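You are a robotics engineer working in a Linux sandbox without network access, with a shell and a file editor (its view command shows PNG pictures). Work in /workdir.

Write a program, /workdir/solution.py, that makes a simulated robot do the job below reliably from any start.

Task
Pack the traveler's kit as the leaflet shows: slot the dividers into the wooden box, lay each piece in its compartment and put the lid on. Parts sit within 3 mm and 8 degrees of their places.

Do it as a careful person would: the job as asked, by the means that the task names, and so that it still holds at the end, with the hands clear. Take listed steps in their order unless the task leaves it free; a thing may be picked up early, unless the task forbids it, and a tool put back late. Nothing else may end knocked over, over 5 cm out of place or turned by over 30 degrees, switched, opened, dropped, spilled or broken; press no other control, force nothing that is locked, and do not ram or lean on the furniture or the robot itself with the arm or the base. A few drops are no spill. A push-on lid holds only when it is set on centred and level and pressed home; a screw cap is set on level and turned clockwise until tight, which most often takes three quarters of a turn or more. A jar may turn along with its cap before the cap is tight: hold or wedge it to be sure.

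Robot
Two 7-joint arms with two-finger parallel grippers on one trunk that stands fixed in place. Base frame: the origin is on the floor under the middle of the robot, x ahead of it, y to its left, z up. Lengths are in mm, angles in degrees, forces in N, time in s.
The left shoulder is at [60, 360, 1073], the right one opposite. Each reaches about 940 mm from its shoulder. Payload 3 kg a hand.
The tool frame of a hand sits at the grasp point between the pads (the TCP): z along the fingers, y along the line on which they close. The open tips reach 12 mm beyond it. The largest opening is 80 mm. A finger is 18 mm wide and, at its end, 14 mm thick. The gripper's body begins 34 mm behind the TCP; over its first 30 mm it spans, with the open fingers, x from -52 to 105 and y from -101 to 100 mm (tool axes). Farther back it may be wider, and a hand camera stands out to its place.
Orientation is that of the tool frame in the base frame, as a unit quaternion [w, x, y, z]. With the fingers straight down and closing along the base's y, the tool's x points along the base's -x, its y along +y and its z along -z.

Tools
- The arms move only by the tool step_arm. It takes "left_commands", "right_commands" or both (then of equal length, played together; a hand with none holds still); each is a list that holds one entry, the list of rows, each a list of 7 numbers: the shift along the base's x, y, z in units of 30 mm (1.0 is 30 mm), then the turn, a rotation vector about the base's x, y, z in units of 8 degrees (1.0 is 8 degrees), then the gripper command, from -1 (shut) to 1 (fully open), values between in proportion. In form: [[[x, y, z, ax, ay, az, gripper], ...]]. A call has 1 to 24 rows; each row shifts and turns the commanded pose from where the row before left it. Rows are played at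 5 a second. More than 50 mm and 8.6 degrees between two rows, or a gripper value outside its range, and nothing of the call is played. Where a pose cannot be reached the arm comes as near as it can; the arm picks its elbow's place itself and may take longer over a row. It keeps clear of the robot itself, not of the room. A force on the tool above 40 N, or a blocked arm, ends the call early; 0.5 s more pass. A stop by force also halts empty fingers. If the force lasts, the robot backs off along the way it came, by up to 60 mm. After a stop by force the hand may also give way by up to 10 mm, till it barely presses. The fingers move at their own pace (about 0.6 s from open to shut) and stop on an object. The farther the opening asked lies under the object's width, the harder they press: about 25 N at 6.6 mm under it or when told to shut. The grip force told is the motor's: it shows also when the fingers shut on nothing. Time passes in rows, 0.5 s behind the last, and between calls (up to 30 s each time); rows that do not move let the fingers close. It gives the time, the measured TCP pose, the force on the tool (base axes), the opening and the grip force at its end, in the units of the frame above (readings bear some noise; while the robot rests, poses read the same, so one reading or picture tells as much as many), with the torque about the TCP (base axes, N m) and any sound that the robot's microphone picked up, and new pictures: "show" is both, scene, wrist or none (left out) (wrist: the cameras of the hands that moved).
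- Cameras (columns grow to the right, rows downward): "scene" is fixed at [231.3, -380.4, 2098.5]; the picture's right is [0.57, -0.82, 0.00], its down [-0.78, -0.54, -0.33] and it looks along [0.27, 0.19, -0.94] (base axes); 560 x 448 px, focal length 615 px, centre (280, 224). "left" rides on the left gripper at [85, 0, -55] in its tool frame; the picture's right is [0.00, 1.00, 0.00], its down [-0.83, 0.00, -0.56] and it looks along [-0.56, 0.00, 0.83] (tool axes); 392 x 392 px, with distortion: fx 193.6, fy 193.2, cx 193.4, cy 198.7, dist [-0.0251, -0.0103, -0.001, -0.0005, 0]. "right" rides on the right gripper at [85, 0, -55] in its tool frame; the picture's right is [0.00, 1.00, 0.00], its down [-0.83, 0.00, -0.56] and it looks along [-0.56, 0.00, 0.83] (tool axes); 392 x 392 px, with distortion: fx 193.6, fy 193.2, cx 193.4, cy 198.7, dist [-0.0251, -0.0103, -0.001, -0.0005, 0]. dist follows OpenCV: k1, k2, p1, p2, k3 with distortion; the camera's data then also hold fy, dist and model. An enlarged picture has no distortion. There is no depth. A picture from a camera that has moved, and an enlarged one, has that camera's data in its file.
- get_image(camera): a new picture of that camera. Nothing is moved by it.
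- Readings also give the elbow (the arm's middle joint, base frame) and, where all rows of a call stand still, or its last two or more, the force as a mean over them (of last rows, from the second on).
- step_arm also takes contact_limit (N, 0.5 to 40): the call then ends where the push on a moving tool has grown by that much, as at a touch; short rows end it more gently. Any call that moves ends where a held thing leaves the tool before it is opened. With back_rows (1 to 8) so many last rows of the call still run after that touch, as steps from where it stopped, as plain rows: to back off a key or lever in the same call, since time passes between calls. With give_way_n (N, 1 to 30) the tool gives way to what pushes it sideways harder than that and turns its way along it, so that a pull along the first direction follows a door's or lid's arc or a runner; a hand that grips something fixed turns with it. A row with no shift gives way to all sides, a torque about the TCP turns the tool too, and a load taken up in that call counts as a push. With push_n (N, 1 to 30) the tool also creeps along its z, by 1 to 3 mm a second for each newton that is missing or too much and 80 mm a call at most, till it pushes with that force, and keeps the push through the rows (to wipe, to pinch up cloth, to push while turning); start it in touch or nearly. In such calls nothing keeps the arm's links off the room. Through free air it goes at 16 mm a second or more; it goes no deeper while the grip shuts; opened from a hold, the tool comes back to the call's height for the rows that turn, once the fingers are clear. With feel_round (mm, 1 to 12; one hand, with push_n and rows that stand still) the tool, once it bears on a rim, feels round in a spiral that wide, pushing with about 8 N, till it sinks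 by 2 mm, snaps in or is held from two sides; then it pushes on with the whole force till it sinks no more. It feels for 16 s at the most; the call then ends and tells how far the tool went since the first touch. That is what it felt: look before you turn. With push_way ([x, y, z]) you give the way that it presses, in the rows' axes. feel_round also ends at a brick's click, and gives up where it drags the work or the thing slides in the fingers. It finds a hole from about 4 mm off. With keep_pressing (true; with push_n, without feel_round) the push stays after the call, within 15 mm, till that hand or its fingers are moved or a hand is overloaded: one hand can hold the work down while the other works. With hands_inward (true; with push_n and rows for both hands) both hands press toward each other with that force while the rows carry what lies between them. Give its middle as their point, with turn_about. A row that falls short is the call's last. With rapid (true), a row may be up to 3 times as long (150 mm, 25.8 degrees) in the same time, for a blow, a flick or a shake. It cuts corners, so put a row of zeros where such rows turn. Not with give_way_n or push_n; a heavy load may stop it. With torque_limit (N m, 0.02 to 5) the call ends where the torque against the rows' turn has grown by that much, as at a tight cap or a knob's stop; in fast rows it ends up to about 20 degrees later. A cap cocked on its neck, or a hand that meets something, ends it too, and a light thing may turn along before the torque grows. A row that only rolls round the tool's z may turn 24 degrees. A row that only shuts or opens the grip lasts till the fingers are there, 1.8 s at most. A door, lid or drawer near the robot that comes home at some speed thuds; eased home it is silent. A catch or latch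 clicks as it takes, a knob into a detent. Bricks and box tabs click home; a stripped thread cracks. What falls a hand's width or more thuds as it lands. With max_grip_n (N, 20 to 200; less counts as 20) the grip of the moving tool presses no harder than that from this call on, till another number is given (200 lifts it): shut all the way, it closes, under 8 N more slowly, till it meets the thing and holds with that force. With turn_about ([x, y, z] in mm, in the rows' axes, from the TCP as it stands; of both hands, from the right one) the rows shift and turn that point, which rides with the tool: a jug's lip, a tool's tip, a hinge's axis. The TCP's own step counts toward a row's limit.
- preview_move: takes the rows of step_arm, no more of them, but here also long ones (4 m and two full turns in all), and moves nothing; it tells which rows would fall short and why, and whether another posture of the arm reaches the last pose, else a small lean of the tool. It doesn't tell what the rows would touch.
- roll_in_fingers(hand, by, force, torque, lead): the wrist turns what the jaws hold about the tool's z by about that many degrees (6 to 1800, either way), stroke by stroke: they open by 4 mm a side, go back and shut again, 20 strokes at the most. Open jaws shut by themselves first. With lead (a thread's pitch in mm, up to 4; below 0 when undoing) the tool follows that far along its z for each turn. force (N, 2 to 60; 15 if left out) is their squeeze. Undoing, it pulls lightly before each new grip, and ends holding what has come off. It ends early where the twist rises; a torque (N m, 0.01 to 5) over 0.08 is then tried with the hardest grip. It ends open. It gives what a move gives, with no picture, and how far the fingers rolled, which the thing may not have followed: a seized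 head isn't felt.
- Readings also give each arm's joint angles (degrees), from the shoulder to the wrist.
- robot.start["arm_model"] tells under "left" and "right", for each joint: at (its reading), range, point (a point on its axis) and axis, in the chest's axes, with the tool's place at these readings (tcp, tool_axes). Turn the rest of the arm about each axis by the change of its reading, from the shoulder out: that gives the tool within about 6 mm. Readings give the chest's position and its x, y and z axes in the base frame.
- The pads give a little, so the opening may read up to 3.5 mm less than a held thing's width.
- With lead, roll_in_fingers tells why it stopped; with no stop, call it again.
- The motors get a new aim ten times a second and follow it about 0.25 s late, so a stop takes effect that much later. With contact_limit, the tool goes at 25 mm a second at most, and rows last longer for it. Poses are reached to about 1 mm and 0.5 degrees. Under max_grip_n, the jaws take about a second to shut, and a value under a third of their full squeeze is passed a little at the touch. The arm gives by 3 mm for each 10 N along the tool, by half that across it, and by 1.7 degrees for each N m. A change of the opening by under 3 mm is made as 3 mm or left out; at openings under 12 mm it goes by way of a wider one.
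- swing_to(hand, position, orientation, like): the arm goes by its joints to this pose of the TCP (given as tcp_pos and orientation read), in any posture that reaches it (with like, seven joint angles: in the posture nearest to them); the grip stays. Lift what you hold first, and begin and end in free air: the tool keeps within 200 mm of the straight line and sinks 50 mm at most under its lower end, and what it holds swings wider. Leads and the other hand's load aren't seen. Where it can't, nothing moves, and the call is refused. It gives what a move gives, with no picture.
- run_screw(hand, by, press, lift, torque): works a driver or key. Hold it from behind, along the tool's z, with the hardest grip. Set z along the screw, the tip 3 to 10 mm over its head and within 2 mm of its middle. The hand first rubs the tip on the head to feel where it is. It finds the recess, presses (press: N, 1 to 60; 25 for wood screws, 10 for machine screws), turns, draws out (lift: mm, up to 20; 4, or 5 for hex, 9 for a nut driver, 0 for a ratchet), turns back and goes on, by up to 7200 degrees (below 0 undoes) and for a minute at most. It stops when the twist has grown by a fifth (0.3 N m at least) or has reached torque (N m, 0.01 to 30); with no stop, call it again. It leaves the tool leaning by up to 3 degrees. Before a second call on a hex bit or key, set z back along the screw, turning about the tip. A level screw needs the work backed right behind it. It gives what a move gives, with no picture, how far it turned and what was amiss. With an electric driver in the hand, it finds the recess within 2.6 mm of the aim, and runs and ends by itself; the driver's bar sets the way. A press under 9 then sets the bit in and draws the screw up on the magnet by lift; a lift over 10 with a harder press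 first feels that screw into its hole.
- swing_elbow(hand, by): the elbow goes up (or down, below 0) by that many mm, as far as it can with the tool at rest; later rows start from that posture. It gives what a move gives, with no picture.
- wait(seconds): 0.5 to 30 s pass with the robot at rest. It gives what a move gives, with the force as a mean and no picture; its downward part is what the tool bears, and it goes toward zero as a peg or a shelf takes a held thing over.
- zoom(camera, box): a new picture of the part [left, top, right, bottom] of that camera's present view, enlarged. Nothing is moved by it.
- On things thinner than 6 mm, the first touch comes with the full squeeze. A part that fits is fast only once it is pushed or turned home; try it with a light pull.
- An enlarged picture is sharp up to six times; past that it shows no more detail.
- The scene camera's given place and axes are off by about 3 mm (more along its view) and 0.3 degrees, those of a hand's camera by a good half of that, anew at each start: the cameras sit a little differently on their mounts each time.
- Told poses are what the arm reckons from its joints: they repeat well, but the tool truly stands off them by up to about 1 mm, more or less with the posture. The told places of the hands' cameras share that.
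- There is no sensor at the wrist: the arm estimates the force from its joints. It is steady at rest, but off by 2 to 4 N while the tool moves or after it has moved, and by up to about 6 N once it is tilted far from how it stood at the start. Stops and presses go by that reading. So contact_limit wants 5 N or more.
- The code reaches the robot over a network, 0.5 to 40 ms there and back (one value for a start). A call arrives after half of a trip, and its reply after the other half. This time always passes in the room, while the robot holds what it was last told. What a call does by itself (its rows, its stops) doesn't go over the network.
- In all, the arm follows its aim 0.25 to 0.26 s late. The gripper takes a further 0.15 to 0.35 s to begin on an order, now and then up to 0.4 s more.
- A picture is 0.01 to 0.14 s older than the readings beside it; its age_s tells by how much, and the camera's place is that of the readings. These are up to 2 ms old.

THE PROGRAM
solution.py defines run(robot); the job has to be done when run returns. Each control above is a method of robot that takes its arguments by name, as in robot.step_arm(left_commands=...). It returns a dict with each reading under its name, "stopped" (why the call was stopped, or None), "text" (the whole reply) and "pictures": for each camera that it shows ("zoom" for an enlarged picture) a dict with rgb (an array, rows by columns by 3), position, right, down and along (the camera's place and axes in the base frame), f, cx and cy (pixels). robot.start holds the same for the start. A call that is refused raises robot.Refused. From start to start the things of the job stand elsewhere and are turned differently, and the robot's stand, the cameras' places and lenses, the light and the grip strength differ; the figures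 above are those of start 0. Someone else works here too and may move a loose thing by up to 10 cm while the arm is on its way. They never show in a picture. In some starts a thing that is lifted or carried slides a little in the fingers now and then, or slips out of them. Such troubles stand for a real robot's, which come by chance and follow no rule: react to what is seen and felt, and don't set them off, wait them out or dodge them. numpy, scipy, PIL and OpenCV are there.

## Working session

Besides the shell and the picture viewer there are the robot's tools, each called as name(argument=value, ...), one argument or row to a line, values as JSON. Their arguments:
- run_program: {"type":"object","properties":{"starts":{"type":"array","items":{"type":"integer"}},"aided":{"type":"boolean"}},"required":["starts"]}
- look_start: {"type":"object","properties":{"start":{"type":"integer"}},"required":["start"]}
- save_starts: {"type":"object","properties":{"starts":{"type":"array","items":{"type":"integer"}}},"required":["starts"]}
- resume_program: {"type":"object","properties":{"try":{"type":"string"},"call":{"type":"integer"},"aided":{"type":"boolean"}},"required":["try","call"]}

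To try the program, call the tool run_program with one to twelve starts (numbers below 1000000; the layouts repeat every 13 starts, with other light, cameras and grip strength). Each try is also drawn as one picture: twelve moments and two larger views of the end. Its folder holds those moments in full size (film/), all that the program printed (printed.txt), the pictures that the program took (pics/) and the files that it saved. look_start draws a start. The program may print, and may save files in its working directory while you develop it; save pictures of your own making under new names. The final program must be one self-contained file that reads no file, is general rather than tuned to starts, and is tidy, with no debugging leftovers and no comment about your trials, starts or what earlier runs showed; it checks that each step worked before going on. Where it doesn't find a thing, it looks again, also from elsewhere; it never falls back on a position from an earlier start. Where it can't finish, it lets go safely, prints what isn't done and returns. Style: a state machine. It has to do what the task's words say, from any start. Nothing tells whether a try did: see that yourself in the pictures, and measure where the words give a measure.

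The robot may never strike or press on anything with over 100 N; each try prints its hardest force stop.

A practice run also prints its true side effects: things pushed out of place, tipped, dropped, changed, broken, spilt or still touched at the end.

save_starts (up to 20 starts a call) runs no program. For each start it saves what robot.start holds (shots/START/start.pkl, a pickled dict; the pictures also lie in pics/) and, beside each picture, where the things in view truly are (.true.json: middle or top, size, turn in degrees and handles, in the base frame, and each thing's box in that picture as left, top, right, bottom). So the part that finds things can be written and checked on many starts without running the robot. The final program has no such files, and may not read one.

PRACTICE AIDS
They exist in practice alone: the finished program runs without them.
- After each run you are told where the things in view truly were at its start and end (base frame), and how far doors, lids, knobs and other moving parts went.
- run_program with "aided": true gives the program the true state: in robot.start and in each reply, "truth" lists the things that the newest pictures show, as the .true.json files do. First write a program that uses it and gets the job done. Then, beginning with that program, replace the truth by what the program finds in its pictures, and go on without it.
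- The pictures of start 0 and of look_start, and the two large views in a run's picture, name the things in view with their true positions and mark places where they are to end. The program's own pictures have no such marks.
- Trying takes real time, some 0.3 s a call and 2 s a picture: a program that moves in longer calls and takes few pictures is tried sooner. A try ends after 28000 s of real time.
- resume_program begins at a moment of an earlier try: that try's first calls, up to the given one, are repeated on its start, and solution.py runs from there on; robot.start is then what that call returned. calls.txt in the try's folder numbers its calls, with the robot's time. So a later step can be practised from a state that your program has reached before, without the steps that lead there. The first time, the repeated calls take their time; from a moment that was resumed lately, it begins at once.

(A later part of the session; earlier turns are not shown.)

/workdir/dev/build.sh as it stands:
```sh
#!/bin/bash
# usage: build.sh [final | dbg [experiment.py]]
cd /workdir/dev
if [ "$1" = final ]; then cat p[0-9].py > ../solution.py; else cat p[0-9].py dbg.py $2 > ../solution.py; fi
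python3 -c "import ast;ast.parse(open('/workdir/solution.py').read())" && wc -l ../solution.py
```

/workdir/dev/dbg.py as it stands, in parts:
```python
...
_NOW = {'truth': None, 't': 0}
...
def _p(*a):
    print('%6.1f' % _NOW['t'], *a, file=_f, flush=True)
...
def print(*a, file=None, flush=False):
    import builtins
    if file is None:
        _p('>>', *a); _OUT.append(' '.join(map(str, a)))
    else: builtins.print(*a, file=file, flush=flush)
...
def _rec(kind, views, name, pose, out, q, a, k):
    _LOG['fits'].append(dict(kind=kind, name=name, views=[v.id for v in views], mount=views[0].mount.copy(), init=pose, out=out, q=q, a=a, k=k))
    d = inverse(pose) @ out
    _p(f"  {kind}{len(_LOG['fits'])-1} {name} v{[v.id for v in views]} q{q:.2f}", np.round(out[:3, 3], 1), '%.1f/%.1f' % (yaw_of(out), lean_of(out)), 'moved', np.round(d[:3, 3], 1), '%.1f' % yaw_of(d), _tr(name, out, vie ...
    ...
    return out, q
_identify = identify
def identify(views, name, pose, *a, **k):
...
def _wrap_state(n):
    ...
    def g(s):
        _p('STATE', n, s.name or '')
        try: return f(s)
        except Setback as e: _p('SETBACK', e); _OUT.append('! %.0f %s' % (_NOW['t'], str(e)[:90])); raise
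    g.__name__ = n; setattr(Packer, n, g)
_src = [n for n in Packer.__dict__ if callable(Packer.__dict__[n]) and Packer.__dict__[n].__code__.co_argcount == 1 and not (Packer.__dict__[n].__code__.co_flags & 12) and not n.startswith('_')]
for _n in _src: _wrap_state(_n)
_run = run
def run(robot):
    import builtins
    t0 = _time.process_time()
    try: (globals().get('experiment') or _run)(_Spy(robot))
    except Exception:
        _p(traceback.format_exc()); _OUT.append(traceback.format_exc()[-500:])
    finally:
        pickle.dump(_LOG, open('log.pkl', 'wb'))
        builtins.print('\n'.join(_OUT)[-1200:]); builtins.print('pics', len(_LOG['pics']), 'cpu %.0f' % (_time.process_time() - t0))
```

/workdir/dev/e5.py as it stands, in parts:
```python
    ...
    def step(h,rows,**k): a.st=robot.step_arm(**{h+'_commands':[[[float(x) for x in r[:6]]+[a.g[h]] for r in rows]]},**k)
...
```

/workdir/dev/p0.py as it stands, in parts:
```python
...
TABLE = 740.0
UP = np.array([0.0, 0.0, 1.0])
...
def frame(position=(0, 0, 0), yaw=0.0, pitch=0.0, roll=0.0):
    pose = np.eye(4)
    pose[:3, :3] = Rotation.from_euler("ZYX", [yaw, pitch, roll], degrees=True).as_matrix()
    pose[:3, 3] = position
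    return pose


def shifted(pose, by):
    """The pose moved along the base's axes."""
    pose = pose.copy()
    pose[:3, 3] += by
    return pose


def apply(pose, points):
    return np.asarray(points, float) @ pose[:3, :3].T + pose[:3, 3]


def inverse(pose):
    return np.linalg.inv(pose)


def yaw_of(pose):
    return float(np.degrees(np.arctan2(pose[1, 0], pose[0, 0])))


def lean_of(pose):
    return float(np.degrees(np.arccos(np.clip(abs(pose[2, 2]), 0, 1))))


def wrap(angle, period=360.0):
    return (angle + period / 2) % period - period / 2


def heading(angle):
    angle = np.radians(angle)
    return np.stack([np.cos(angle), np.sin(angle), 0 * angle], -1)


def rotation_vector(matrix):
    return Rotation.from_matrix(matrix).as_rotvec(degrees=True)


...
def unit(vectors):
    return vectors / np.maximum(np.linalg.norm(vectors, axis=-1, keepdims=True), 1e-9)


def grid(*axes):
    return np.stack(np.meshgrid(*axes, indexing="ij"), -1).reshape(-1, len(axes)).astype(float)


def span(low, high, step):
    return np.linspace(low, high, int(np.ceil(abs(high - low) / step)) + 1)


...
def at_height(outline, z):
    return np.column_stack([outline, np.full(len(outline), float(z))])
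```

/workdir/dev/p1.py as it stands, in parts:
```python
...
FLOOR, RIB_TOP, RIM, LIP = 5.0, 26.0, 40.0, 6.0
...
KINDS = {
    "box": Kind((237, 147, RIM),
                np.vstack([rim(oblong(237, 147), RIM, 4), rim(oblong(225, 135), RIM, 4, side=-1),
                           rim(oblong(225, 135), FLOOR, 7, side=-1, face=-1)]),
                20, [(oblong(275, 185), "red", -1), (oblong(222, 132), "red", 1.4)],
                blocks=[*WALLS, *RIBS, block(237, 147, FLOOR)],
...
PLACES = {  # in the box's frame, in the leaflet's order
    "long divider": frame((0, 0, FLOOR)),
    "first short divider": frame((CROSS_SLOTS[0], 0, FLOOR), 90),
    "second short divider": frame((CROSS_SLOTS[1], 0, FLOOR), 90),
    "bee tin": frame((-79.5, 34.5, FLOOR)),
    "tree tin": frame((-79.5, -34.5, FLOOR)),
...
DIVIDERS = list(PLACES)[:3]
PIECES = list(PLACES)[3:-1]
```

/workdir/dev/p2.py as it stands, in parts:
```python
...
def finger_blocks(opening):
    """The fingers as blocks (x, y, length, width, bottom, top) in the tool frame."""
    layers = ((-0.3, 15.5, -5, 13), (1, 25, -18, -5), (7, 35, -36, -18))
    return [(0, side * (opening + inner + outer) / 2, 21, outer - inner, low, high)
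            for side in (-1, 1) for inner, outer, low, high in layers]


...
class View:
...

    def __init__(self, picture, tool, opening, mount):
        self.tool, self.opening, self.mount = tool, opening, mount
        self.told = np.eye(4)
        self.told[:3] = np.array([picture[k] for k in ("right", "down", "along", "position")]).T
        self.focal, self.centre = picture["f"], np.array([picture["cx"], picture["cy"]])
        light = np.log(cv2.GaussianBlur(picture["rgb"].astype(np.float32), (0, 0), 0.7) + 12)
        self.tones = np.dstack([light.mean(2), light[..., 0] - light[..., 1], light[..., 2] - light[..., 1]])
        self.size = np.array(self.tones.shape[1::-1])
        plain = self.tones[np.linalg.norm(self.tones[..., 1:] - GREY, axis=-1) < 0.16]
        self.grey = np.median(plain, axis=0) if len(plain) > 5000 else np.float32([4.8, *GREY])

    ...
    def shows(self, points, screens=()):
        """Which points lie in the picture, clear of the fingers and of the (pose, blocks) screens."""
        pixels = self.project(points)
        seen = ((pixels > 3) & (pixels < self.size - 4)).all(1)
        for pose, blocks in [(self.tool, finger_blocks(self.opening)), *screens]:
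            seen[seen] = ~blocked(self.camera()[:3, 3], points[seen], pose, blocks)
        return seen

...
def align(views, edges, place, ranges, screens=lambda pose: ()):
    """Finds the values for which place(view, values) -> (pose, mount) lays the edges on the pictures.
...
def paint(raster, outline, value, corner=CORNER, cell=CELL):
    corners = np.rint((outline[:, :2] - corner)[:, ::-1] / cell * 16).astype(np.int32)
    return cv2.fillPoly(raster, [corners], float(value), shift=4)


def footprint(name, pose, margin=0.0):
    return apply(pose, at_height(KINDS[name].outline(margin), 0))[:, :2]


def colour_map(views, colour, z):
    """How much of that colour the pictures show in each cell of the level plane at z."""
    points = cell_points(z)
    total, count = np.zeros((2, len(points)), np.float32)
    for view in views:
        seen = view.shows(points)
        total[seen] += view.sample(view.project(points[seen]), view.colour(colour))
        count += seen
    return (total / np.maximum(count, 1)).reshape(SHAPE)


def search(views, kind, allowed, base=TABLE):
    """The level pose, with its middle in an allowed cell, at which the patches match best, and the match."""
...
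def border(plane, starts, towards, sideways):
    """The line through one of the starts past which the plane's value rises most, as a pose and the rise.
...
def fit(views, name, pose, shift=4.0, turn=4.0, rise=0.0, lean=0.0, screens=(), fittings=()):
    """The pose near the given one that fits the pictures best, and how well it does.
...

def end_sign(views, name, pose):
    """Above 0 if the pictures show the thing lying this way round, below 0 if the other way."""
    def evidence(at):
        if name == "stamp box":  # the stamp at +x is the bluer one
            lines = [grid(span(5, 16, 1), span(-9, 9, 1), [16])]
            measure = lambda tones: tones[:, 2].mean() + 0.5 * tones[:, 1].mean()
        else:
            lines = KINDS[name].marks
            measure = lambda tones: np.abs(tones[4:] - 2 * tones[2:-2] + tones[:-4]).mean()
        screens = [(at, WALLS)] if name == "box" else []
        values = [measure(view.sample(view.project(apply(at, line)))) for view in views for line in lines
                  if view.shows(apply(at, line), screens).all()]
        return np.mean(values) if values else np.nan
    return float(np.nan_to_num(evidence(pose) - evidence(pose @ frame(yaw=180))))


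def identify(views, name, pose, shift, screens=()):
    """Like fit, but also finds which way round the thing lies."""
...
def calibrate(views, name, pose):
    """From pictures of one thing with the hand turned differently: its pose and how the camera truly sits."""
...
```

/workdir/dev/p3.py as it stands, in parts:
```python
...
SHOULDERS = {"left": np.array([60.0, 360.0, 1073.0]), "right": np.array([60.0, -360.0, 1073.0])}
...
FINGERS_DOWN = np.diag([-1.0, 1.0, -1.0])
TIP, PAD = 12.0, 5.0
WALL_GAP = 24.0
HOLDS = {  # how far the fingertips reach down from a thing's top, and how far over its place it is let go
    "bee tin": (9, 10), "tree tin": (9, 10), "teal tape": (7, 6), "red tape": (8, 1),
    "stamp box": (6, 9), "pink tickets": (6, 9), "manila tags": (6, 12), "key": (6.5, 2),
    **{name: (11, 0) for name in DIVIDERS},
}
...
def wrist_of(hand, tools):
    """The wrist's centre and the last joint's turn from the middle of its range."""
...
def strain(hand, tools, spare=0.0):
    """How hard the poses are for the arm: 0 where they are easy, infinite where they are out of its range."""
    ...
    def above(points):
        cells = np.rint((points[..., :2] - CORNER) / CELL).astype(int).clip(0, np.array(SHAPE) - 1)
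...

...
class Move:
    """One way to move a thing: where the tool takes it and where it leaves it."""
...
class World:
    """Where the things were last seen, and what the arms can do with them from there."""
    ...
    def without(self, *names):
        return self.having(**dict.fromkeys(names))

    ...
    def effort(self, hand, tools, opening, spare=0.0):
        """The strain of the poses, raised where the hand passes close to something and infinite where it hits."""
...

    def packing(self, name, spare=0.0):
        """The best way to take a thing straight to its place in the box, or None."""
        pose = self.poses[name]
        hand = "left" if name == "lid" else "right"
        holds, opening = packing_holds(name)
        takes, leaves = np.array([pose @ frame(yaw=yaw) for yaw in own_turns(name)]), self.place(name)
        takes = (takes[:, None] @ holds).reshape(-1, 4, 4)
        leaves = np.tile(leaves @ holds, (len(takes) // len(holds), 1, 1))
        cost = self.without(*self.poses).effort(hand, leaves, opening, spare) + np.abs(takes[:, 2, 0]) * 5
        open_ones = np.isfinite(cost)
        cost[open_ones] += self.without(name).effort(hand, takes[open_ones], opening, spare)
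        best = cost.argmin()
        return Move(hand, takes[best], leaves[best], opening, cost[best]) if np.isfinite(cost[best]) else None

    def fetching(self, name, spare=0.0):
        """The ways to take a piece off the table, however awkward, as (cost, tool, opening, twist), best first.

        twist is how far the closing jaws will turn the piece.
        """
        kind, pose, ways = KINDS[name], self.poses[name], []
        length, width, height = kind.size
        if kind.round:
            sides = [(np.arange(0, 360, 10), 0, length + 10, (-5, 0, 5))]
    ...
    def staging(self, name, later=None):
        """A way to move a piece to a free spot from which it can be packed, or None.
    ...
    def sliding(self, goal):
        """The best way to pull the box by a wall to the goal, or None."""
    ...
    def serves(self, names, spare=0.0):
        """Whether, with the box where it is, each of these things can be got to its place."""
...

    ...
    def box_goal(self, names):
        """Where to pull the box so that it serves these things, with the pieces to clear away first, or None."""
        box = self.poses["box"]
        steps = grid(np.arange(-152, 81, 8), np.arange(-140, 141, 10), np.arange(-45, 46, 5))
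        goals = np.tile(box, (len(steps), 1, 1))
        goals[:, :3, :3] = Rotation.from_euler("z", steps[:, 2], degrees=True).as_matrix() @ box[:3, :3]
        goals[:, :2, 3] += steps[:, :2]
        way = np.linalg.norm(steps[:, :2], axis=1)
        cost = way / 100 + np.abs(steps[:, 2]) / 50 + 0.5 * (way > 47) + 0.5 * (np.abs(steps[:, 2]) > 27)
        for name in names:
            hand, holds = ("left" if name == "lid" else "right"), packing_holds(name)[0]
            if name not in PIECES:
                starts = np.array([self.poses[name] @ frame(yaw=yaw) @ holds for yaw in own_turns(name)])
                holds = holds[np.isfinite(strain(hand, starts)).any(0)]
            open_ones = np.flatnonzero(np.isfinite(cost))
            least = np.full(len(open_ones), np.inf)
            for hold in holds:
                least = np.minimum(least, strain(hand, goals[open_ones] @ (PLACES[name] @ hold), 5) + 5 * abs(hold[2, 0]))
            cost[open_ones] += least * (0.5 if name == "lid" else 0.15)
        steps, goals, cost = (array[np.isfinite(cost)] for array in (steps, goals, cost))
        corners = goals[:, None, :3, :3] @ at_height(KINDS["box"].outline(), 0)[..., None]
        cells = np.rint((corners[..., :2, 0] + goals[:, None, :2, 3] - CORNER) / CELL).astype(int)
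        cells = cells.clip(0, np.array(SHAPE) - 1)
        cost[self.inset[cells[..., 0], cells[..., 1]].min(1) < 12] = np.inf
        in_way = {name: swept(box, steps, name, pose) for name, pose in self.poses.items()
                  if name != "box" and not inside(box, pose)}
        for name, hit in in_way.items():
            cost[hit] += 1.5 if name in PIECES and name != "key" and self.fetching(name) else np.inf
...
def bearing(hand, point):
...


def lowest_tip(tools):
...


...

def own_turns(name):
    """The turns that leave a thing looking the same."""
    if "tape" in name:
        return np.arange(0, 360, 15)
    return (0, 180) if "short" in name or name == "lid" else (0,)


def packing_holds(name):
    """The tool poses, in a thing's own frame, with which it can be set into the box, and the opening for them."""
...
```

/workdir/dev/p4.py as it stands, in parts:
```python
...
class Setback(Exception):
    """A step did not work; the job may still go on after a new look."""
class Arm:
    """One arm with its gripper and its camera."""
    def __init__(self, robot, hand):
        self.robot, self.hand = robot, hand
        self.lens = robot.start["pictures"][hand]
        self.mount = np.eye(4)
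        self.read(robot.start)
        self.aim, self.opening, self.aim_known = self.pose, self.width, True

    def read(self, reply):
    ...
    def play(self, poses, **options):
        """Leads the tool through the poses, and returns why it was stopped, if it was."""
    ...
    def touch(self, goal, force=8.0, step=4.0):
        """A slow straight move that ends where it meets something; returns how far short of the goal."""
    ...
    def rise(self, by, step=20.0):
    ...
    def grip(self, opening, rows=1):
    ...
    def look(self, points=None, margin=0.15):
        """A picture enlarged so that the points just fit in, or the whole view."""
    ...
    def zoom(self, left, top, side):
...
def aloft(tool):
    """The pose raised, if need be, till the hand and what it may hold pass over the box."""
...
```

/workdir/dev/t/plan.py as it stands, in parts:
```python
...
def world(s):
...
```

View /workdir/view/a.png

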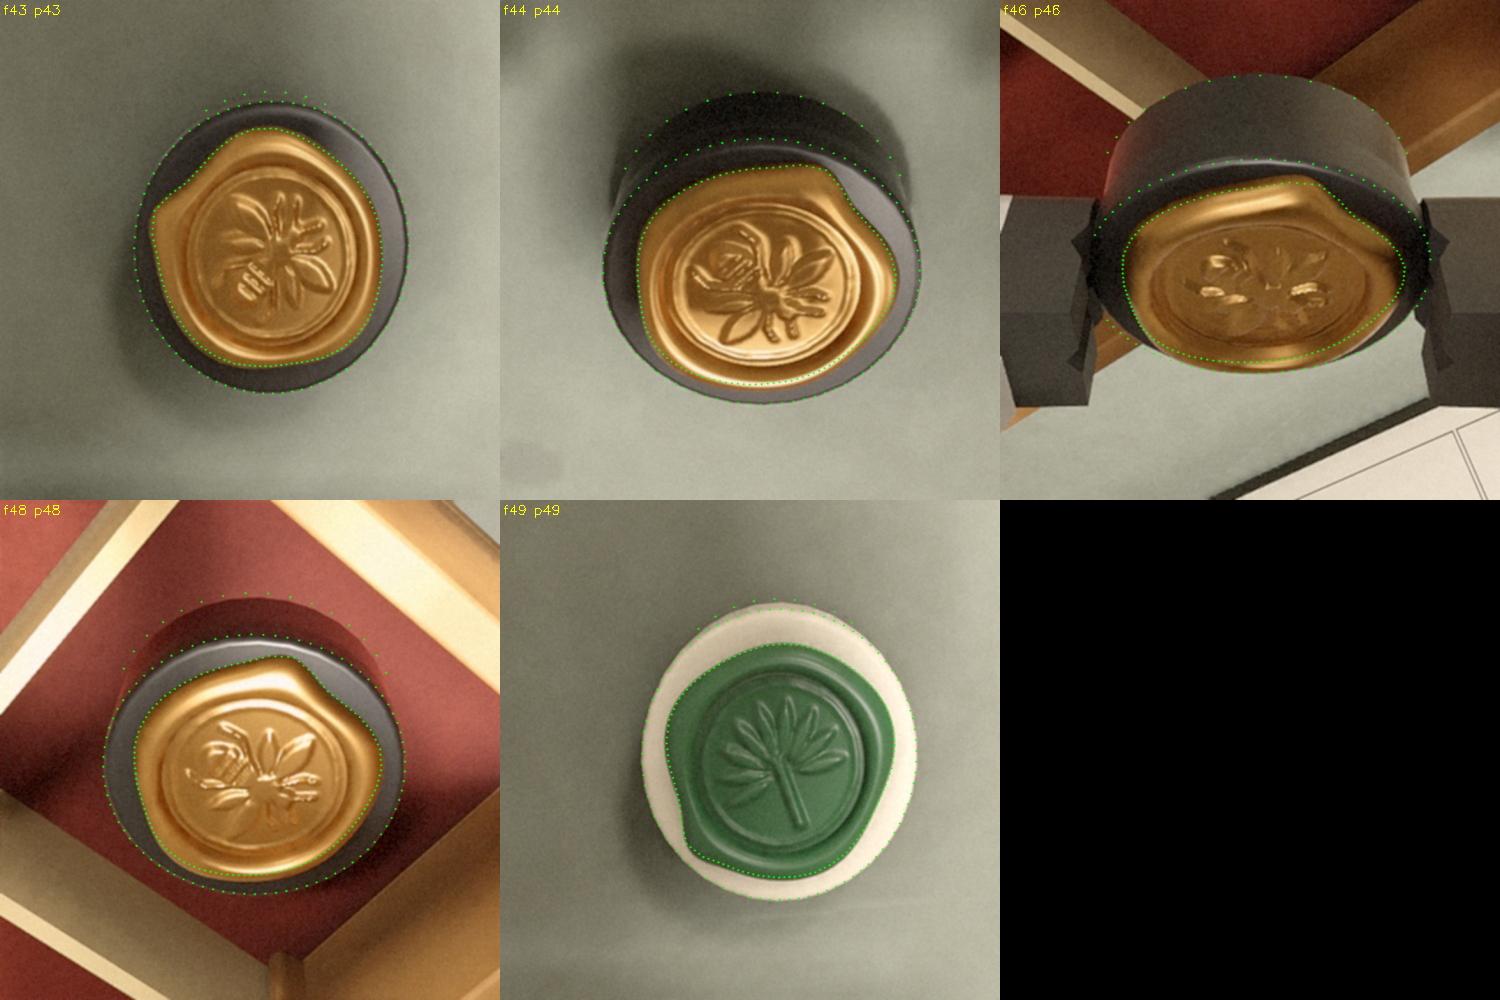

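```bash
cd /workdir; cp dev/p5.py dev/p5_old.txt; python3 - <<'E'
s=open('dev/p2.py').read()
s=s.replace('''def end_sign(''','''def fit_held(views, name, tool, held, slide=6.0, pivot=6.0, screens=()):
    """Like fit for a thing in the jaws, where it can only slide and pivot between the pads. Poses are the tool's."""
    def place(_, values):
        return tool @ frame((values[0], values[3], values[1]), 0, values[2]) @ held, None

    values, quality = align(views, KINDS[name].edges, place, [slide, slide, pivot, 1.2], lambda at: screens)
    return inverse(tool) @ place(None, values)[0], quality


def end_sign(''')
s=s.replace('''def colour_map(views, colour, z):''','''def colour_map(views, colour, z):''')
s=s.replace('''    def __init__(self, picture, tool, opening, mount):
        self.tool, self.opening, self.mount = tool, opening, mount''','''    def __init__(self, picture, tool, opening, mount):
        self.tool, self.opening, self.mount = tool, opening, mount
        self.screens = [(tool, finger_blocks(opening))]''')
s=s.replace("for pose, blocks in [(self.tool, finger_blocks(self.opening)), *screens]:","for pose, blocks in [*self.screens, *screens]:")
open('dev/p2.py','w').write(s)

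s=open('dev/p3.py').read()
old=s[s.index("    def packing(self"):s.index("    def fetching(self")]
new='''    def packing(self, name, spare=0.0):
        """The best way to take a thing straight to its place in the box, or None."""
        holds, opening = packing_holds(name)
        takes = (np.array([self.poses[name] @ frame(yaw=yaw) for yaw in own_turns(name)])[:, None] @ holds).reshape(-1, 4, 4)
        leaves = np.tile(self.place(name) @ holds, (len(takes) // len(holds), 1, 1))
        takes[:, 2, 3] += np.maximum(TABLE + 1.2 - lowest_tip(takes), 0)
        moves = []
        for hand in hands_for(name):
            cost = self.without(*self.poses).effort(hand, leaves, opening, spare) + np.abs(takes[:, 2, 0]) * 5
            open_ones = np.isfinite(cost)
            cost[open_ones] += self.without(name).effort(hand, takes[open_ones], opening, spare)
            best = cost.argmin()
            moves += [Move(hand, takes[best], leaves[best], opening, cost[best])] * bool(np.isfinite(cost[best]))
        return min(moves, key=lambda move: move.cost, default=None)

'''
s=s.replace(old,new)
old=s[s.index("        for name in names:\n            hand, holds"):s.index("        steps, goals, cost = (array")]
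new='''        for name in names:
            holds = packing_holds(name)[0]
            starts = np.array([self.poses[name] @ frame(yaw=yaw) @ holds for yaw in own_turns(name)])
            open_ones = np.flatnonzero(np.isfinite(cost))
            least = np.full(len(open_ones), np.inf)
            for hand in hands_for(name):
                for hold in holds[np.isfinite(strain(hand, starts)).any(0) | (name in PIECES)]:
                    leaves = goals[open_ones] @ (PLACES[name] @ hold)
                    least = np.minimum(least, strain(hand, leaves, 5) + 5 * abs(hold[2, 0]))
            cost[open_ones] += least * (0.5 if name == "lid" else 0.15)
'''
s=s.replace(old,new)
s=s.replace('''def own_turns(name):''','''def hands_for(name):
    return ("left", "right") if name == "lid" else ("right",)


def own_turns(name):''')
open('dev/p3.py','w').write(s)
E
cat > dev/p5.py <<'E'


# ---------------------------------------------------------------------------------- the job

PARK = {"left": (430, 430, 1050), "right": (480, -340, 1020)}
OUTLOOKS = [[(568, 37, 1085, 38), (673, -161, 1085, 18), (705, -382, 1085, -2)],
            [(560, 110, 1050, 25), (690, -40, 1050, 0), (720, -230, 1050, 10), (690, -380, 1050, -25)]]
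SEARCH_ORDER = ["lid", "divider rest", "pink tickets", "stamp box", "teal tape", "red tape", "tree tin",
                "manila tags", "key rest", "bee tin"]
REST_SLOTS, REST_FLOOR, KEY_BED = (34, 0, -34), 4, 11
SEEN = 0.4
SETBACKS = 25


def upright(x, y, z, yaw):
    pose = frame((x, y, z), yaw)
    pose[:3, :3] = pose[:3, :3] @ FINGERS_DOWN
    return pose


def corners_of(name, pose):
    outline = KINDS[name].outline()
    return apply(pose, np.vstack([at_height(outline, 0), at_height(outline, KINDS[name].size[2])]))


def seated(name, held):
    """A thing's pose in the tool frame once the pads have centred and squared it."""
    held = held.copy()
    if not KINDS[name].round and name != "lid":
        held = held @ frame(yaw=-wrap(np.degrees(np.arctan2(-held[1, 0], held[1, 1])), 90))
    held[1, 3] = 0
    return held


class Packer:
    """The job as a state machine: each state is a method that returns the next one."""

    def __init__(self, robot):
        self.left, self.right = Arm(robot, "left"), Arm(robot, "right")
        self.arms = {"left": self.left, "right": self.right}
        self.arm = self.right
        self.world = None
        self.todo = list(PLACES)
        self.unchecked = []
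        self.name = self.move = self.deliver = None
        self.held = self.taken_at = None
        self.box_goal, self.to_clear = None, []
        self.arranged = False
        self.setbacks = 0

    # ---- moving and looking

    def travel(self, goal, step=40.0):
        wall = self.world.borders["right"][1, 3] - WALL_GAP if self.world else -550.0
        self.arm.travel(goal, wall, step)

    def park(self):
        self.travel(upright(*PARK[self.arm.hand], 0))

    def use(self, hand):
        if self.arm is not self.arms[hand]:
            self.park()
            self.arm = self.arms[hand]

    def vantage(self, point, height, beyond=45.0):
        """An upright pose within reach and clear of the wall from which the camera sees the point from above."""
        shoulder, yaw = SHOULDERS[self.arm.hand], bearing(self.arm.hand, point)
        far = np.linalg.norm(point[:2] - shoulder[:2])
        radius = min(far + beyond, 770)
        x, y, _ = shoulder + radius * heading(yaw)
        y = max(y, self.world.borders["right"][1, 3] + 110)
        return upright(x, y, TABLE + max(height, 1.4 * (far - radius + 85) - 55), yaw)

    def screens(self, name):
        """The box and the dividers, which may hide part of that thing."""
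        return [(pose, KINDS[other].blocks) for other, pose in self.world.poses.items()
                if other != name and (other == "box" or other in DIVIDERS)]

    def glance(self):
        """The camera's whole view, less what the hand holds."""
        return self.masked(self.arm.look())

    def masked(self, view):
        if self.held is not None:
            view.screens.append((self.arm.pose @ self.held, KINDS[self.name].blocks))
        return view

    def packed(self):
        return [name for name in PLACES if name not in self.todo]

    def set_box(self, pose):
        self.world.poses["box"] = shifted(pose, (TABLE - pose[2, 3]) * UP)
        self.world.poses.update({name: self.world.place(name) for name in self.packed()})

    def check_box(self, views, shift=6.0, turn=3.0):
        """Measures the box anew; returns its pose as the camera sees it."""
        fittings = [name for name in self.packed() if name in DIVIDERS]
        pose, quality = fit(views, "box", self.world.poses["box"], shift, turn, 2, fittings=fittings)
        if quality < 0.55:
            raise Setback("the box is not where it was")
        self.set_box(pose)
        return pose

    def calibrate_on(self, name, pose):
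        """Finds how the camera sits on its mount; returns the pictures and the thing's pose."""
        spot = self.vantage(pose[:3, 3], 150, beyond=0)
        views = []
        for turn in (-50, 40, 130):
            self.travel(upright(*spot[:2, 3], TABLE + 150, bearing(self.arm.hand, spot[:3, 3]) + turn))
            views.append(self.arm.look(corners_of(name, pose), 0.05))
        rough = [fit([view], name, pose, 14, 4, 6)[0] for view in views]
        pose = frame((*np.median([p[:2, 3] for p in rough], axis=0), pose[2, 3]), yaw_of(rough[1]))
        pose, mount, quality = calibrate(views, name, pose)
        if quality < 0.6:
            raise Setback(f"the {self.arm.hand} camera could not be checked on the {name}")
        self.arm.mount[:], self.arm.calibrated = mount, True
        return views, pose

    def find_borders(self, views):
        wood, white = colour_map(views, "wood", TABLE), colour_map(views, "white", TABLE)
        return {"near": border(wood, grid(span(500, 640, 2), [-150]), 180, span(-250, 250, 10))[0],
                "right": border(wood, grid([720], span(-700, -440, 2)), -90, span(-130, 130, 5))[0],
                "far": border(white, grid(span(880, 1020, 2), span(-260, -60, 20)), 0, span(-170, 170, 5))[0]}

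    def find_box(self, views, before):
        """The box's pose, the right way round; before is where it last stood, if that is known."""
        fittings = [name for name in self.packed() if name in DIVIDERS]
        box, _ = search(views, KINDS["box"], self.world.inset > 0)
        box, quality = fit(views, "box", box, 14, 6, 4, fittings=fittings if before is None else ())
        if quality < SEEN:
            raise Setback("the box was not found")
        box = shifted(box, (TABLE - box[2, 3]) * UP)
        if before is not None:
            return box @ frame(yaw=180 * (abs(wrap(yaw_of(box) - yaw_of(before))) > 90))
        close, box = self.calibrate_on("box", box)
        return box @ frame(yaw=180 * (end_sign(close, "box", box) < 0))

    def find_dividers(self, views, rest, names):
        """Which of these dividers stand in which slot of their rest."""
        best = (0, {})
        for turned in (rest, rest @ frame(yaw=90)):
            fits = {(name, slot): fit(views, name, turned @ frame((0, slot, REST_FLOOR)), 7, 3)
                    for name in names for slot in REST_SLOTS}
            for slots in itertools.permutations(REST_SLOTS, len(names)):
                chosen = {name: fits[name, slot] for name, slot in zip(names, slots)}
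                best = max(best, (sum(quality for _, quality in chosen.values()), chosen), key=lambda b: b[0])
        return {name: pose for name, (pose, quality) in best[1].items() if quality > 0.3}

    def find_things(self, views, wanted):
        poses = self.world.poses
        allowed = np.uint8(self.world.inset > 0)
        paint(allowed, footprint("box", poses["box"], 8), 0)
        for name in SEARCH_ORDER:
            if name in wanted or "rest" in name:
                pose, match = search(views, KINDS[name], allowed > 0)
                if match > 0.35:
                    poses[name] = fit(views, name, pose, 6, 6 if KINDS[name].turn else 0)[0]
                    paint(allowed, footprint(name, poses[name], 10), 0)
        dividers = [name for name in DIVIDERS if name in wanted]
        if dividers and "divider rest" in poses:
            poses.update(self.find_dividers(views, poses["divider rest"], dividers))
        if "key" in wanted and "key rest" in poses:
            poses["key"] = shifted(poses["key rest"], KEY_BED * UP)

    def inspect(self, name):
        """Looks closely at a thing where it was last seen."""
        pose, small = self.world.poses[name], KINDS[name].size[0] < 100
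        self.travel(self.vantage(pose[:3, 3], 140 if small else 170))
        view = self.arm.look(corners_of(name, pose), 0.3 if small else 0.1)
        pose, quality = identify([view], name, pose, 7, self.screens(name))
        if quality < SEEN:
            raise Setback(f"the {name} is not where it was")
        self.world.poses[name] = pose

    def check_held(self):
        """Measures anew how the held thing sits in the fingers."""
        arm, name = self.arm, self.name
        if name in DIVIDERS:
            views = [arm.look(), arm.zoom(160, 20, 70), arm.zoom(135, 100, 130)]
        else:
            views = [arm.look(corners_of(name, arm.pose @ self.held), 0.2)]
        held, quality = fit_held(views, name, arm.pose, self.held)
        if quality < SEEN:
            raise Setback(f"the {name} is not seen in the fingers")
        self.held = held

    def tool_for(self, place, height=0.0, turn=0.0):
        """The tool's pose with the held thing so high over its place, and turned."""
        return place @ frame((0, 0, height), turn) @ inverse(self.held)

    def place_of_held(self):
        """The held thing's place, the way round that was planned."""
        places = [self.world.place(self.name) @ frame(yaw=yaw) for yaw in own_turns(self.name)]
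        return min(places, key=lambda place: abs(wrap(yaw_of(place) - yaw_of(self.move.leave @ self.held))))

    def let_go(self, opening):
        self.arm.grip(opening, 3)
        self.held = None

    def done_with(self, name):
        self.todo.remove(name)
        self.unchecked = {"key": ["key", "manila tags"]}.get(name, [name])
        self.set_box(self.world.poses["box"])

    # ---- states

    def begin(self):
        self.arm = self.left
        self.use("right")
        return self.survey

    def survey(self):
        """Finds the table's borders and all things that are not yet packed."""
        if self.held is None:
            self.use("right")
            self.arm.opening = 80
        wanted = [name for name in self.todo if self.held is None or name != self.name]
        before = self.world.poses.get("box") if self.world else None
        views = []
        for outlooks in OUTLOOKS:
            for outlook in outlooks:
                self.travel(upright(*outlook))
                views.append(self.masked(self.arm.zoom(78, 0, 230)))
            borders = self.world.borders if self.world else self.find_borders(views)
            self.world = World({} if before is None else {"box": before}, borders)
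            before = self.find_box(views, before)
            self.set_box(before)
            self.find_things(views, wanted)
            missing = [name for name in wanted if name not in self.world.poses]
            if not missing:
                break
        else:
            raise Setback(f"the {missing[0]} was not found")
        if "long divider" in wanted:
            self.inspect("long divider")
        self.arranged = False
        return self.choose if self.held is None else self.deliver

    def choose(self):
        """Picks the next step."""
        if self.unchecked:
            return self.verify
        if not self.todo:
            return self.finish
        if not self.arranged:
            self.arranged, self.box_goal = True, None
            if not self.world.serves(self.todo):
                plan = self.world.box_goal(self.todo) or self.world.box_goal(self.todo[:-1])
                self.box_goal, self.to_clear = plan or (None, [])
        if self.box_goal is not None and not self.to_clear:
            return self.slide_box
        self.name = self.todo[0] if self.box_goal is None else self.to_clear.pop(0)
        if self.name != "lid":
            self.inspect(self.name)
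        self.move = self.world.packing(self.name) if self.box_goal is None else None
        self.deliver = self.fit_lid if self.name == "lid" else self.slot if self.name in DIVIDERS else self.lay
        if not self.move and self.name in PIECES:
            self.move, self.deliver = self.world.staging(self.name, self.box_goal), self.stage
        if not self.move:
            raise Setback(f"no way to the {self.name} was found")
        self.use(self.move.hand)
        if not self.arm.calibrated:
            self.world.poses["lid"] = self.calibrate_on("lid", self.world.poses["lid"])[1]
            return self.choose
        return self.fetch

    def slide_box(self):
        """Pulls the box by a wall to where all its places can be reached."""
        self.use("right")
        arm = self.arm
        self.travel(self.vantage(self.world.poses["box"][:3, 3], 170, 0))
        self.check_box([self.glance()])
        move = self.world.sliding(self.box_goal)
        if not move:
            raise Setback("no way to the box was found")
        arm.opening = move.opening
        self.travel(aloft(move.take))
        self.check_box([self.glance()], 8)
        if arm.touch(move.take, 8) > 2.5 or not 3 < arm.grip(0) < 8:
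            raise Setback("the fingers did not get the box's wall")
        arm.move(move.leave, 6, 1.5)
        arm.grip(move.opening)
        self.set_box(self.box_goal)
        self.box_goal = None
        self.travel(self.vantage(self.world.poses["box"][:3, 3], 170, 0))
        self.check_box([self.glance()], 15, 8)
        return self.choose

    def fetch(self):
        """Comes down on a thing, having seen once more that it is there, and lifts it."""
        arm, name, move = self.arm, self.name, self.move
        pose = self.world.poses[name]
        arm.opening = max(move.opening, 40)
        self.travel(aloft(shifted(move.take, 35 * UP)))
        view = arm.look(corners_of(name, pose), 0.25)
        seen, quality = fit([view], name, pose, 5, 4 if KINDS[name].turn else 0, screens=self.screens(name))
        if quality < SEEN:
            raise Setback(f"the {name} is not where it was")
        self.taken_at = seen @ inverse(pose) @ move.take
        arm.opening = move.opening
        arm.move(shifted(self.taken_at, 18 * UP), 20)
        if arm.touch(self.taken_at, 10) > 2.5:
            raise Setback(f"the fingers met something on their way down to the {name}")
        if arm.grip(0) < 1:
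            raise Setback(f"the fingers found no {name}")
        self.held = seated(name, inverse(arm.pose) @ seen)
        del self.world.poses[name]
        arm.rise(15, 5)
        return self.deliver

    def stage(self):
        """Sets the held piece down where it can be taken better."""
        arm, leave = self.arm, self.move.leave
        self.travel(shifted(leave, 15 * UP), 25)
        arm.touch(shifted(leave, 0.5 * UP), 6)
        pose = arm.pose @ self.held
        self.world.poses[self.name] = frame((*pose[:2, 3], TABLE), yaw_of(pose))
        self.let_go(self.move.opening)
        return self.choose

    def slot(self):
        """Brings the held divider in askew, straightens it under the rim and lowers it into its slots."""
        arm, name = self.arm, self.name
        skew = (20 if name == "long divider" else 26) * np.sign(wrist_of(arm.hand, self.move.leave)[1])
        self.travel(self.tool_for(self.place_of_held(), 62, skew) @ frame((-22, 0, 0)), 25)
        self.check_held()
        self.check_box([self.glance()])
        place = self.place_of_held()
        arm.move(self.tool_for(place, 46, skew), 10, 4)
        if arm.touch(self.tool_for(place, 28, skew), 6) > 2:
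            raise Setback(f"the {name} did not go in under the rim")
        arm.play([self.tool_for(place, 28, skew * share) for share in np.linspace(0.95, 0, 12) ** 1.5])
        for aside in (0, 1.2, -1.2):
            self.check_box([self.glance()])
            place = self.place_of_held() @ frame((0, aside, 0))
            arm.move(self.tool_for(place, 26))
            if arm.touch(self.tool_for(place, -4), 9, 3) < 4 + 3.5:
                break
            arm.move(self.tool_for(place, 28), 5)
        else:
            raise Setback(f"the {name} did not go into its slots")
        self.let_go(16)
        self.done_with(name)
        return self.choose

    def lay(self):
        """Lowers the held piece into its compartment as far as the fingers fit, and lets it go."""
        arm, name = self.arm, self.name
        self.travel(aloft(self.tool_for(self.place_of_held())), 25)
        self.check_held()
        self.check_box([self.glance()])
        pose, place = arm.pose @ self.held, self.place_of_held()
        middle = apply(pose, (0, 0, KINDS[name].size[2] / 2))
        turn = wrap(yaw_of(place) - yaw_of(pose))
        release = frame(place[:3, 3], turn) @ frame(-middle) @ arm.pose
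        release[:3, :3] = upright(0, 0, 0, yaw_of(release) + 180)[:3, :3]
        release[2, 3] = place[2, 3] + KINDS[name].size[2] - HOLDS[name][0] + TIP + HOLDS[name][1]
        arm.move(shifted(release, (TABLE + RIM + TIP + 16 - release[2, 3]) * UP), 10)
        arm.touch(release, 6)
        self.let_go(KINDS[name].size[1] + 1.5 if name != "key" else 14)
        self.done_with(name)
        arm.rise(25, 10)
        return self.choose

    def verify(self):
        """Measures how a packed thing lies."""
        name = self.name = self.unchecked[0]
        self.travel(aloft(self.arm.aim))
        self.arm.opening = 80
        self.travel(self.vantage(self.world.place(name)[:3, 3], 140 if name in PIECES else 170))
        place = self.check_box([self.glance()]) @ PLACES[name]
        pose, quality = fit([self.arm.look(corners_of(name, place), 0.25)], name, place,
                            6, 0 if "tape" in name else 10, 2, screens=self.screens(name))
        off = inverse(place) @ pose
        print(name[:6], off[:3, 3].round(1), round(yaw_of(off), 1), round(quality, 2))
        self.unchecked.remove(name)
        return self.choose

    def fit_lid(self):
        arm = self.arm
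        place = self.place_of_held()
        back = unit((SHOULDERS[arm.hand] - place[:3, 3]) * [1, 1, 0])
        self.travel(shifted(self.tool_for(place, 35), 110 * back), 20)
        self.check_held()
        self.check_box([self.glance()])
        place = self.place_of_held()
        arm.move(self.tool_for(place, 16), 15)
        arm.move(self.tool_for(place, 11), 15)
        d = inverse(place) @ arm.pose @ self.held
        short = arm.touch(self.tool_for(place, -4), 9, 3)
        print("lid", d[:3, 3].round(2), round(yaw_of(d), 2), round(lean_of(d), 2), "short", round(short - 4, 1))
        self.let_go(self.move.opening)
        self.todo.remove("lid")
        return self.choose

    def recover(self):
        """Gets clear after a setback and looks at everything anew."""
        arm = self.arm
        self.setbacks += 1
        if self.setbacks > SETBACKS:
            return self.finish
        if self.held is None and arm.opening == 0:
            arm.grip(arm.width + 10)
        arm.move(aloft(arm.aim), 10)
        if arm.width < 1:
            self.held = None
        return self.survey

    def finish(self):
        self.park()
        if self.todo:
            print("Not done:", ", ".join(self.todo))
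        return None


def run(robot):
    packer = Packer(robot)
    state = packer.begin
    while state:
        try:
            state = state()
        except Setback as setback:
            print(f"Setback: {setback}.")
            state = packer.recover
E
python3 - <<'E'
s=open('/workdir/dev/p4.py').read()
s=s.replace("self.mount = np.eye(4)\n","self.mount, self.calibrated = np.eye(4), False\n")
open('/workdir/dev/p4.py','w').write(s)
s=open('/workdir/dev/dbg.py').read()
s=s.replace("_identify = identify","""_fh = fit_held
def fit_held(views, name, tool, held, *a, **k):
    out, q = _fh(views, name, tool, held, *a, **k)
    _rec('held', views, name, tool @ held, tool @ out, q, a, k)
    d = out @ inverse(held); _p('     slip xyz', np.round(d[:3, 3], 1), 'pitch %.1f' % rotation_vector(d[:3, :3])[1])
    return out, q
_identify = identify""")
s=s.replace("_OUT.append('! %.0f %s' % (_NOW['t'], str(e)[:90])); ","")
s=s.replace("_OUT.append(' '.join(map(str, a)))","_OUT.append(('%.0f ' % _NOW['t'] if 'Setb' in str(a[0]) else '') + ' '.join(map(str, a))[:110])")
s=s.replace("and not n.startswith('_')]","and n not in ('park','glance','packed','check_held','place_of_held') and not n.startswith('_')]")
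s=s.replace("traceback.format_exc()[-500:]","traceback.format_exc()[-300:]")
s=s.replace("_run = run","SETBACKS = 6\n_run = run")
open('/workdir/dev/dbg.py','w').write(s)
E
dev/build.sh dbg
```

```text
1562 ../solution.py
```

run_program(
  starts=[0],
  aided=true,
)

```text
start 0: the program ran to its end; ended at 565 s after 424 calls; force stops 0; side effects: none; picture: runs/013_start0/film.png
truly, at the start (base frame, mm): keepsake box middle [772.0, -143.0, 760.0], turned -89.0 degrees; long divider middle [668.0, 153.0, 755.0], turned -99.0 degrees; short divider middle [601.0, 164.0, 755.0], turned -99.0 degrees; short divider middle [634.0, 158.0, 755.0], turned -99.0 degrees; bee seal tin middle [771.0, -343.0, 748.0], turned 51.0 degrees; tree seal tin middle [694.0, -400.0, 748.0], turned 107.0 degrees; teal washi tape middle [836.0, -382.0, 747.0], turned -91.0 degrees; postage stamp box middle [629.0, -236.0, 748.0], turned -45.0 degrees; pink ticket bundle middle [592.0, -390.0, 748.0], turned 144.0 degrees; manila tag bundle middle [644.0, -482.0, 747.0], turned 40.0 degrees; red washi tape middle [806.0, -471.0, 747.0], turned -8.0 degrees; little brass key middle [615.0, -28.0, 753.0], turned -84.0 degrees; keepsake box lid middle [825.0, 128.0, 756.0], turned -89.0 degrees; divider rest middle [634.0, 158.0, 746.0], turned -99.0 degrees; key rest middle [613.0, -27.0, 745.0], turned -84.0 degrees; teal box left front ear middle [607.0, 387.0, 741.0], turned to -0.0 degrees (shut 90.0, open 0.0)
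truly, at the end (base frame, mm): keepsake box middle [740.0, -124.0, 760.0], turned -89.0 degrees; long divider middle [739.0, -123.0, 756.0], turned -89.0 degrees; short divider middle [739.0, -79.0, 756.0], turned -179.0 degrees; short divider middle [740.0, -148.0, 756.0], turned -179.0 degrees; bee seal tin middle [773.0, -43.0, 753.0], turned -88.0 degrees; tree seal tin middle [705.0, -44.0, 753.0], turned -87.0 degrees; teal washi tape middle [769.0, -118.0, 752.0], turned -180.0 degrees; postage stamp box middle [706.0, -116.0, 753.0], turned -88.0 degrees; pink ticket bundle middle [775.0, -193.0, 753.0], turned -90.0 degrees; manila tag bundle middle [706.0, -193.0, 752.0], turned -89.0 degrees; red washi tape middle [806.0, -471.0, 747.0], turned -8.0 degrees; little brass key middle [615.0, -28.0, 753.0], turned -84.0 degrees; keepsake box lid middle [825.0, 128.0, 756.0], turned -89.0 degrees; teal box left front ear middle [607.0, 387.0, 741.0], turned to -0.0 degrees (shut 90.0, open 0.0); teal box left side middle [606.0, 489.0, 741.0], turned to 0.0 degrees (shut 90.0, open 0.0); teal box left back ear middle [607.0, 590.0, 741.0], turned to 0.0 degrees (shut 90.0, open 0.0)
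truly, parts that move: teal box left front ear turns from 90 (shut) to 0 (open) degrees: -0 at the start, -0 to -0 on the way, -0 at the end; teal box left side turns from 90 (shut) to 0 (open) degrees: 0 at the start, 0 to 0 on the way, 0 at the end; teal box left back ear turns from 90 (shut) to 0 (open) degrees: 0 at the start, 0 to 0 on the way, 0 at the end; teal box inner wall turns from 90 (shut) to 0 (open) degrees: -0 at the start, -0 to -0 on the way, -0 at the end; teal box wall top turns from 90 (shut) to 0 (open) degrees: -0 at the start, -0 to -0 on the way, -0 at the end
long d [-0.3  0.3 -0.6] -0.0 0.97
first  [-0.9 -0.5 -0.1] 0.0 0.84
second [-0.6  0.4  0.7] -0.2 0.97
bee ti [-1.2 -0.2 -0.2] 1.4 0.63
tree t [-1.   1.   0.6] 1.9 0.49
teal t [ 4.8 -5.5  0.4] -0.0 0.61
stamp  [ 2.1  1.  -1.8] 0.9 1.0
326 Setback: the right arm was stopped: stopped in row 3 (right hand): the held thing left the tool; the commanded
pink t [ 1.   0.5 -0.9] -0.4 0.97
428 Setback: the right arm was stopped: stopped in row 4 (right hand): the arm was blocked (forearm on something o
458 Setback: the right arm was stopped: stopped in row 4 (right hand): the arm was blocked; the commanded pose is 
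484 Setback: the right arm was stopped: stopped in row 2 (right hand): the arm was blocked; the commanded pose is 
485 Setback: the right arm was stopped: stopped in row 2 (right hand): the arm was blocked; the commanded pose is 
manila [-0.9  0.7 -0.8] 0.0 0.94
542 Setback: the red tape is not where it was.
561 Setback: the red tape is not where it was.
Not done: red tape, key, lid
pics 105 cpu 40
```

```bash
cd /workdir; cat > dev/t/lg.sh <<'E'
#!/bin/bash
# lg.sh RUN t0 t1 [q] : log lines within the times
f=$(ls -d /workdir/runs/$1* | head -1)/log.txt
awk -v a=$2 -v b=$3 '$1+0>=a && $1+0<=b' $f | sed -e 's/step_ //; s/ \+/ /g; s/\[ /[/g; s/{.contact_limit.: \([0-9]*\)}/cl\1/; s/stopped in row/STOP/' | if [ "$4" = q ]; then sed 's/ F \[[^]]*\]//'; elif [ "$4" = v ]; then grep -v '#'; else sed 's/ q \[[^]]*\]//'; fi | cut -c1-${W:-150}
E
chmod +x dev/t/lg.sh; grep -h 'slip xyz' runs/013*/log.txt; echo; dev/t/lg.sh 013 225 256; echo; dev/t/lg.sh 013 315 330
```

```text
  76.3      slip xyz [-0.2 -0.4 -1.5] pitch 0.1
 109.9      slip xyz [-0.2 -0.9 -0.7] pitch 0.2
 150.0      slip xyz [-0.2 -0.4  1.5] pitch 3.0
 187.9      slip xyz [ 0.6 -0.8 -1.8] pitch -2.6
 227.1      slip xyz [ 0.7  0.4 -0.7] pitch -1.6
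 264.0      slip xyz [-5.6 -0.3  3.6] pitch -2.2
 291.6      slip xyz [-1.2 -0.1  0.9] pitch -0.3
 377.3      slip xyz [ 0.3  0.1 -0.3] pitch -0.2
 525.5      slip xyz [-1.  -0.3 -0. ] pitch -0.1

 225.2 #170 r n24 [706.1, -64.0, 827.5] yaw 125.9 lean 0.4 w 38.8 F [-0.2, -0.6, -0.7] 
 226.1 #171 r n2 [707.2, -45.2, 827.7] yaw 135.6 lean 0.1 w 38.8 F [-0.5, -2.0, -1.2] 
 227.1 #172 swing r n0 [707.0, -45.5, 827.4] yaw 135.6 lean 0.1 w 38.8 F [-0.3, -1.3, 1.2] {'by': 120} 
 227.1 held49 tree tin v[47] q0.44 [706.5 -45.5 809.5] -89.5/1.4 moved [0.4 -0.1 0.7] -0.0 err [-0.3 0.3 0.5] -2.5 tilt 0
 227.1 slip xyz [0.7 0.4 -0.7] pitch -1.6
 227.1 fit50 box v[48] q0.91 [743.2 -123. 740.2] -89.2/0.0 moved [-1.2 0.1 0.2] 0.1 err [0.2 -1. 0.2] 0.8 tilt 0
 228.3 #175 r n3 [707.3, -44.1, 807.5] yaw 135.6 lean 0.1 w 38.8 F [0.4, -2.3, -0.2] 
 231.1 #176 r n11 [706.6, -44.2, 773.5] yaw 135.6 lean 0.1 w 38.8 F [0.0, -1.4, 1.4] cl6 
 232.2 #177 r n3 [706.5, -44.3, 773.4] yaw 135.6 lean 0.1 w 41.8 F [-0.2, -0.9, 0.6] 
 233.5 #178 r n4 [706.8, -44.0, 798.7] yaw 135.6 lean 0.1 w 41.8 F [0.4, -0.3, -1.1] 
 233.5 STATE choose tree tin
 233.5 STATE verify tree tin
 234.2 #179 r n1 [706.6, -44.6, 826.3] yaw 135.5 lean 0.1 w 41.8 F [0.4, -1.6, 1.0] 
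 235.2 #180 swing r n0 [707.1, -43.8, 827.5] yaw 135.5 lean 0.1 w 41.8 F [0.1, -0.7, 0.2] {'by': 120} 
 236.7 #181 r n2 [706.7, -43.7, 879.6] yaw 135.5 lean 0.1 w 79.8 F [-0.9, -0.6, -1.0] 
 240.8 #182 r n18 [747.1, -24.1, 879.3] yaw 26.1 lean 0.2 w 79.8 F [-0.5, -1.3, 0.2] 
 240.8 fit51 box v[49] q0.93 [742.3 -124.3 741. ] -88.9/0.0 moved [1.3 -0.8 1. ] 0.3 err [0.3 -1.3 1. ] 0.1 tilt 0
 240.8 fit52 tree tin v[50] q0.49 [707.4 -44.4 746.6] -87.0/0.0 moved [-1. 1. 0.6] 1.9 err [0.4 -0.4 1.6] 0.0 tilt 0
 240.8 >> tree t [-1. 1. 0.6] 1.9 0.49
 240.8 STATE choose tree tin
 243.8 #185 r n11 [808.9, -354.6, 879.0] yaw -1.9 lean 0.2 w 79.8 F [0.5, 0.5, -0.3] 
 244.8 #186 r n2 [828.2, -383.5, 879.6] yaw -1.9 lean 0.1 w 79.8 F [0.1, 0.1, 0.7] 
 244.8 ident53 teal tape v[51] q0.59 [836.3 -383. 740. ] 0.0/0.0 moved [-0.8 1.4 0. ] 0.0 err [0.3 -1. 0.5] 91.0 tilt 0
 244.8 STATE fetch teal tape
 246.3 #188 r n2 [808.7, -353.8, 879.8] yaw -1.9 lean 0.2 w 44.8 F [-0.8, -2.0, -0.8] 
 251.2 #189 r n22 [808.4, -353.7, 879.3] yaw 135.2 lean 0.4 w 44.8 F [-0.8, -1.0, -0.8] 
 252.1 #190 r n2 [834.6, -383.4, 879.3] yaw 135.0 lean 0.3 w 44.8 F [-0.2, 0.7, 0.4] 
 253.1 #191 r n2 [835.4, -383.0, 827.4] yaw 135.0 lean 0.1 w 44.8 F [-1.1, -0.2, 1.9] 
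 253.1 fit54 teal tape v[52] q0.53 [835.2 -382.2 740. ] 0.0/0.0 moved [-1.1 0.8 0. ] 0.0 err [-0.8 -0.2 0.5] 91.0 tilt 0
 254.4 #193 r n4 [834.0, -381.8, 777.1] yaw 135.0 lean 0.1 w 44.8 F [0.9, -0.7, 0.3] 

 315.6 #244 r n2 [590.0, -391.3, 827.8] yaw -36.4 lean 0.1 w 41.6 F [0.8, -1.4, 0.2] 
 316.7 #245 swing r n0 [589.6, -391.7, 827.4] yaw -36.5 lean 0.2 w 41.6 F [1.2, -0.3, -0.5] {'by': 120} 
 316.7 fit66 pink tickets v[64] q1.00 [592.2 -391. 740. ] 143.7/0.0 moved [-0.6 -0.2 0. ] 0.0 err [0.2 -1. 0. ] -0.3 tilt 0
 318.1 #247 r n4 [589.6, -390.7, 779.5] yaw -36.4 lean 0.1 w 41.6 F [1.4, 0.4, 1.0] 
 319.8 #248 r n6 [590.0, -390.9, 761.1] yaw -36.5 lean 0.1 w 41.6 F [-0.4, -1.2, 1.3] cl10 
 321.4 #249 r n1 [590.0, -390.9, 761.1] yaw -36.5 lean 0.1 w 31.4 F [-0.4, -1.3, 1.4] 
 322.8 #250 r n4 [590.3, -391.3, 776.5] yaw -36.4 lean 0.1 w 31.4 F [0.4, -0.5, -2.0] 
 322.8 STATE lay pink tickets
 323.9 #251 r n3 [590.8, -391.0, 827.2] yaw -36.5 lean 0.1 w 31.4 F [1.5, 0.2, -1.0] 
 324.8 #252 r n2 [590.6, -354.0, 827.6] yaw -36.5 lean 0.2 w 31.4 F [-0.1, 0.4, -0.1] 
 325.8 #253 r n20 [611.5, -336.3, 827.7] yaw -22.4 lean 0.1 w 21.3 F [0.1, 0.1, -0.7] STOP 3 (right hand): the held thing left the tool; the commanded
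 325.8 SETBACK the right arm was stopped: STOP 3 (right hand): the held thing left the tool; the commanded pose is now the measured one
 325.8 >> Setback: the right arm was stopped: STOP 3 (right hand): the held thing left the tool; the commanded pose is now the measured one.
 325.8 STATE recover pink tickets
 326.5 #254 r n1 [611.7, -336.3, 827.9] yaw -22.5 lean 0.0 w 0.0 F [0.5, 0.4, -0.7] 
 326.5 STATE survey pink tickets
 328.8 #255 r n9 [611.3, -336.3, 1084.8] yaw -22.7 lean 0.4 w 80.0 F [0.0, -0.3, 0.9] 
```

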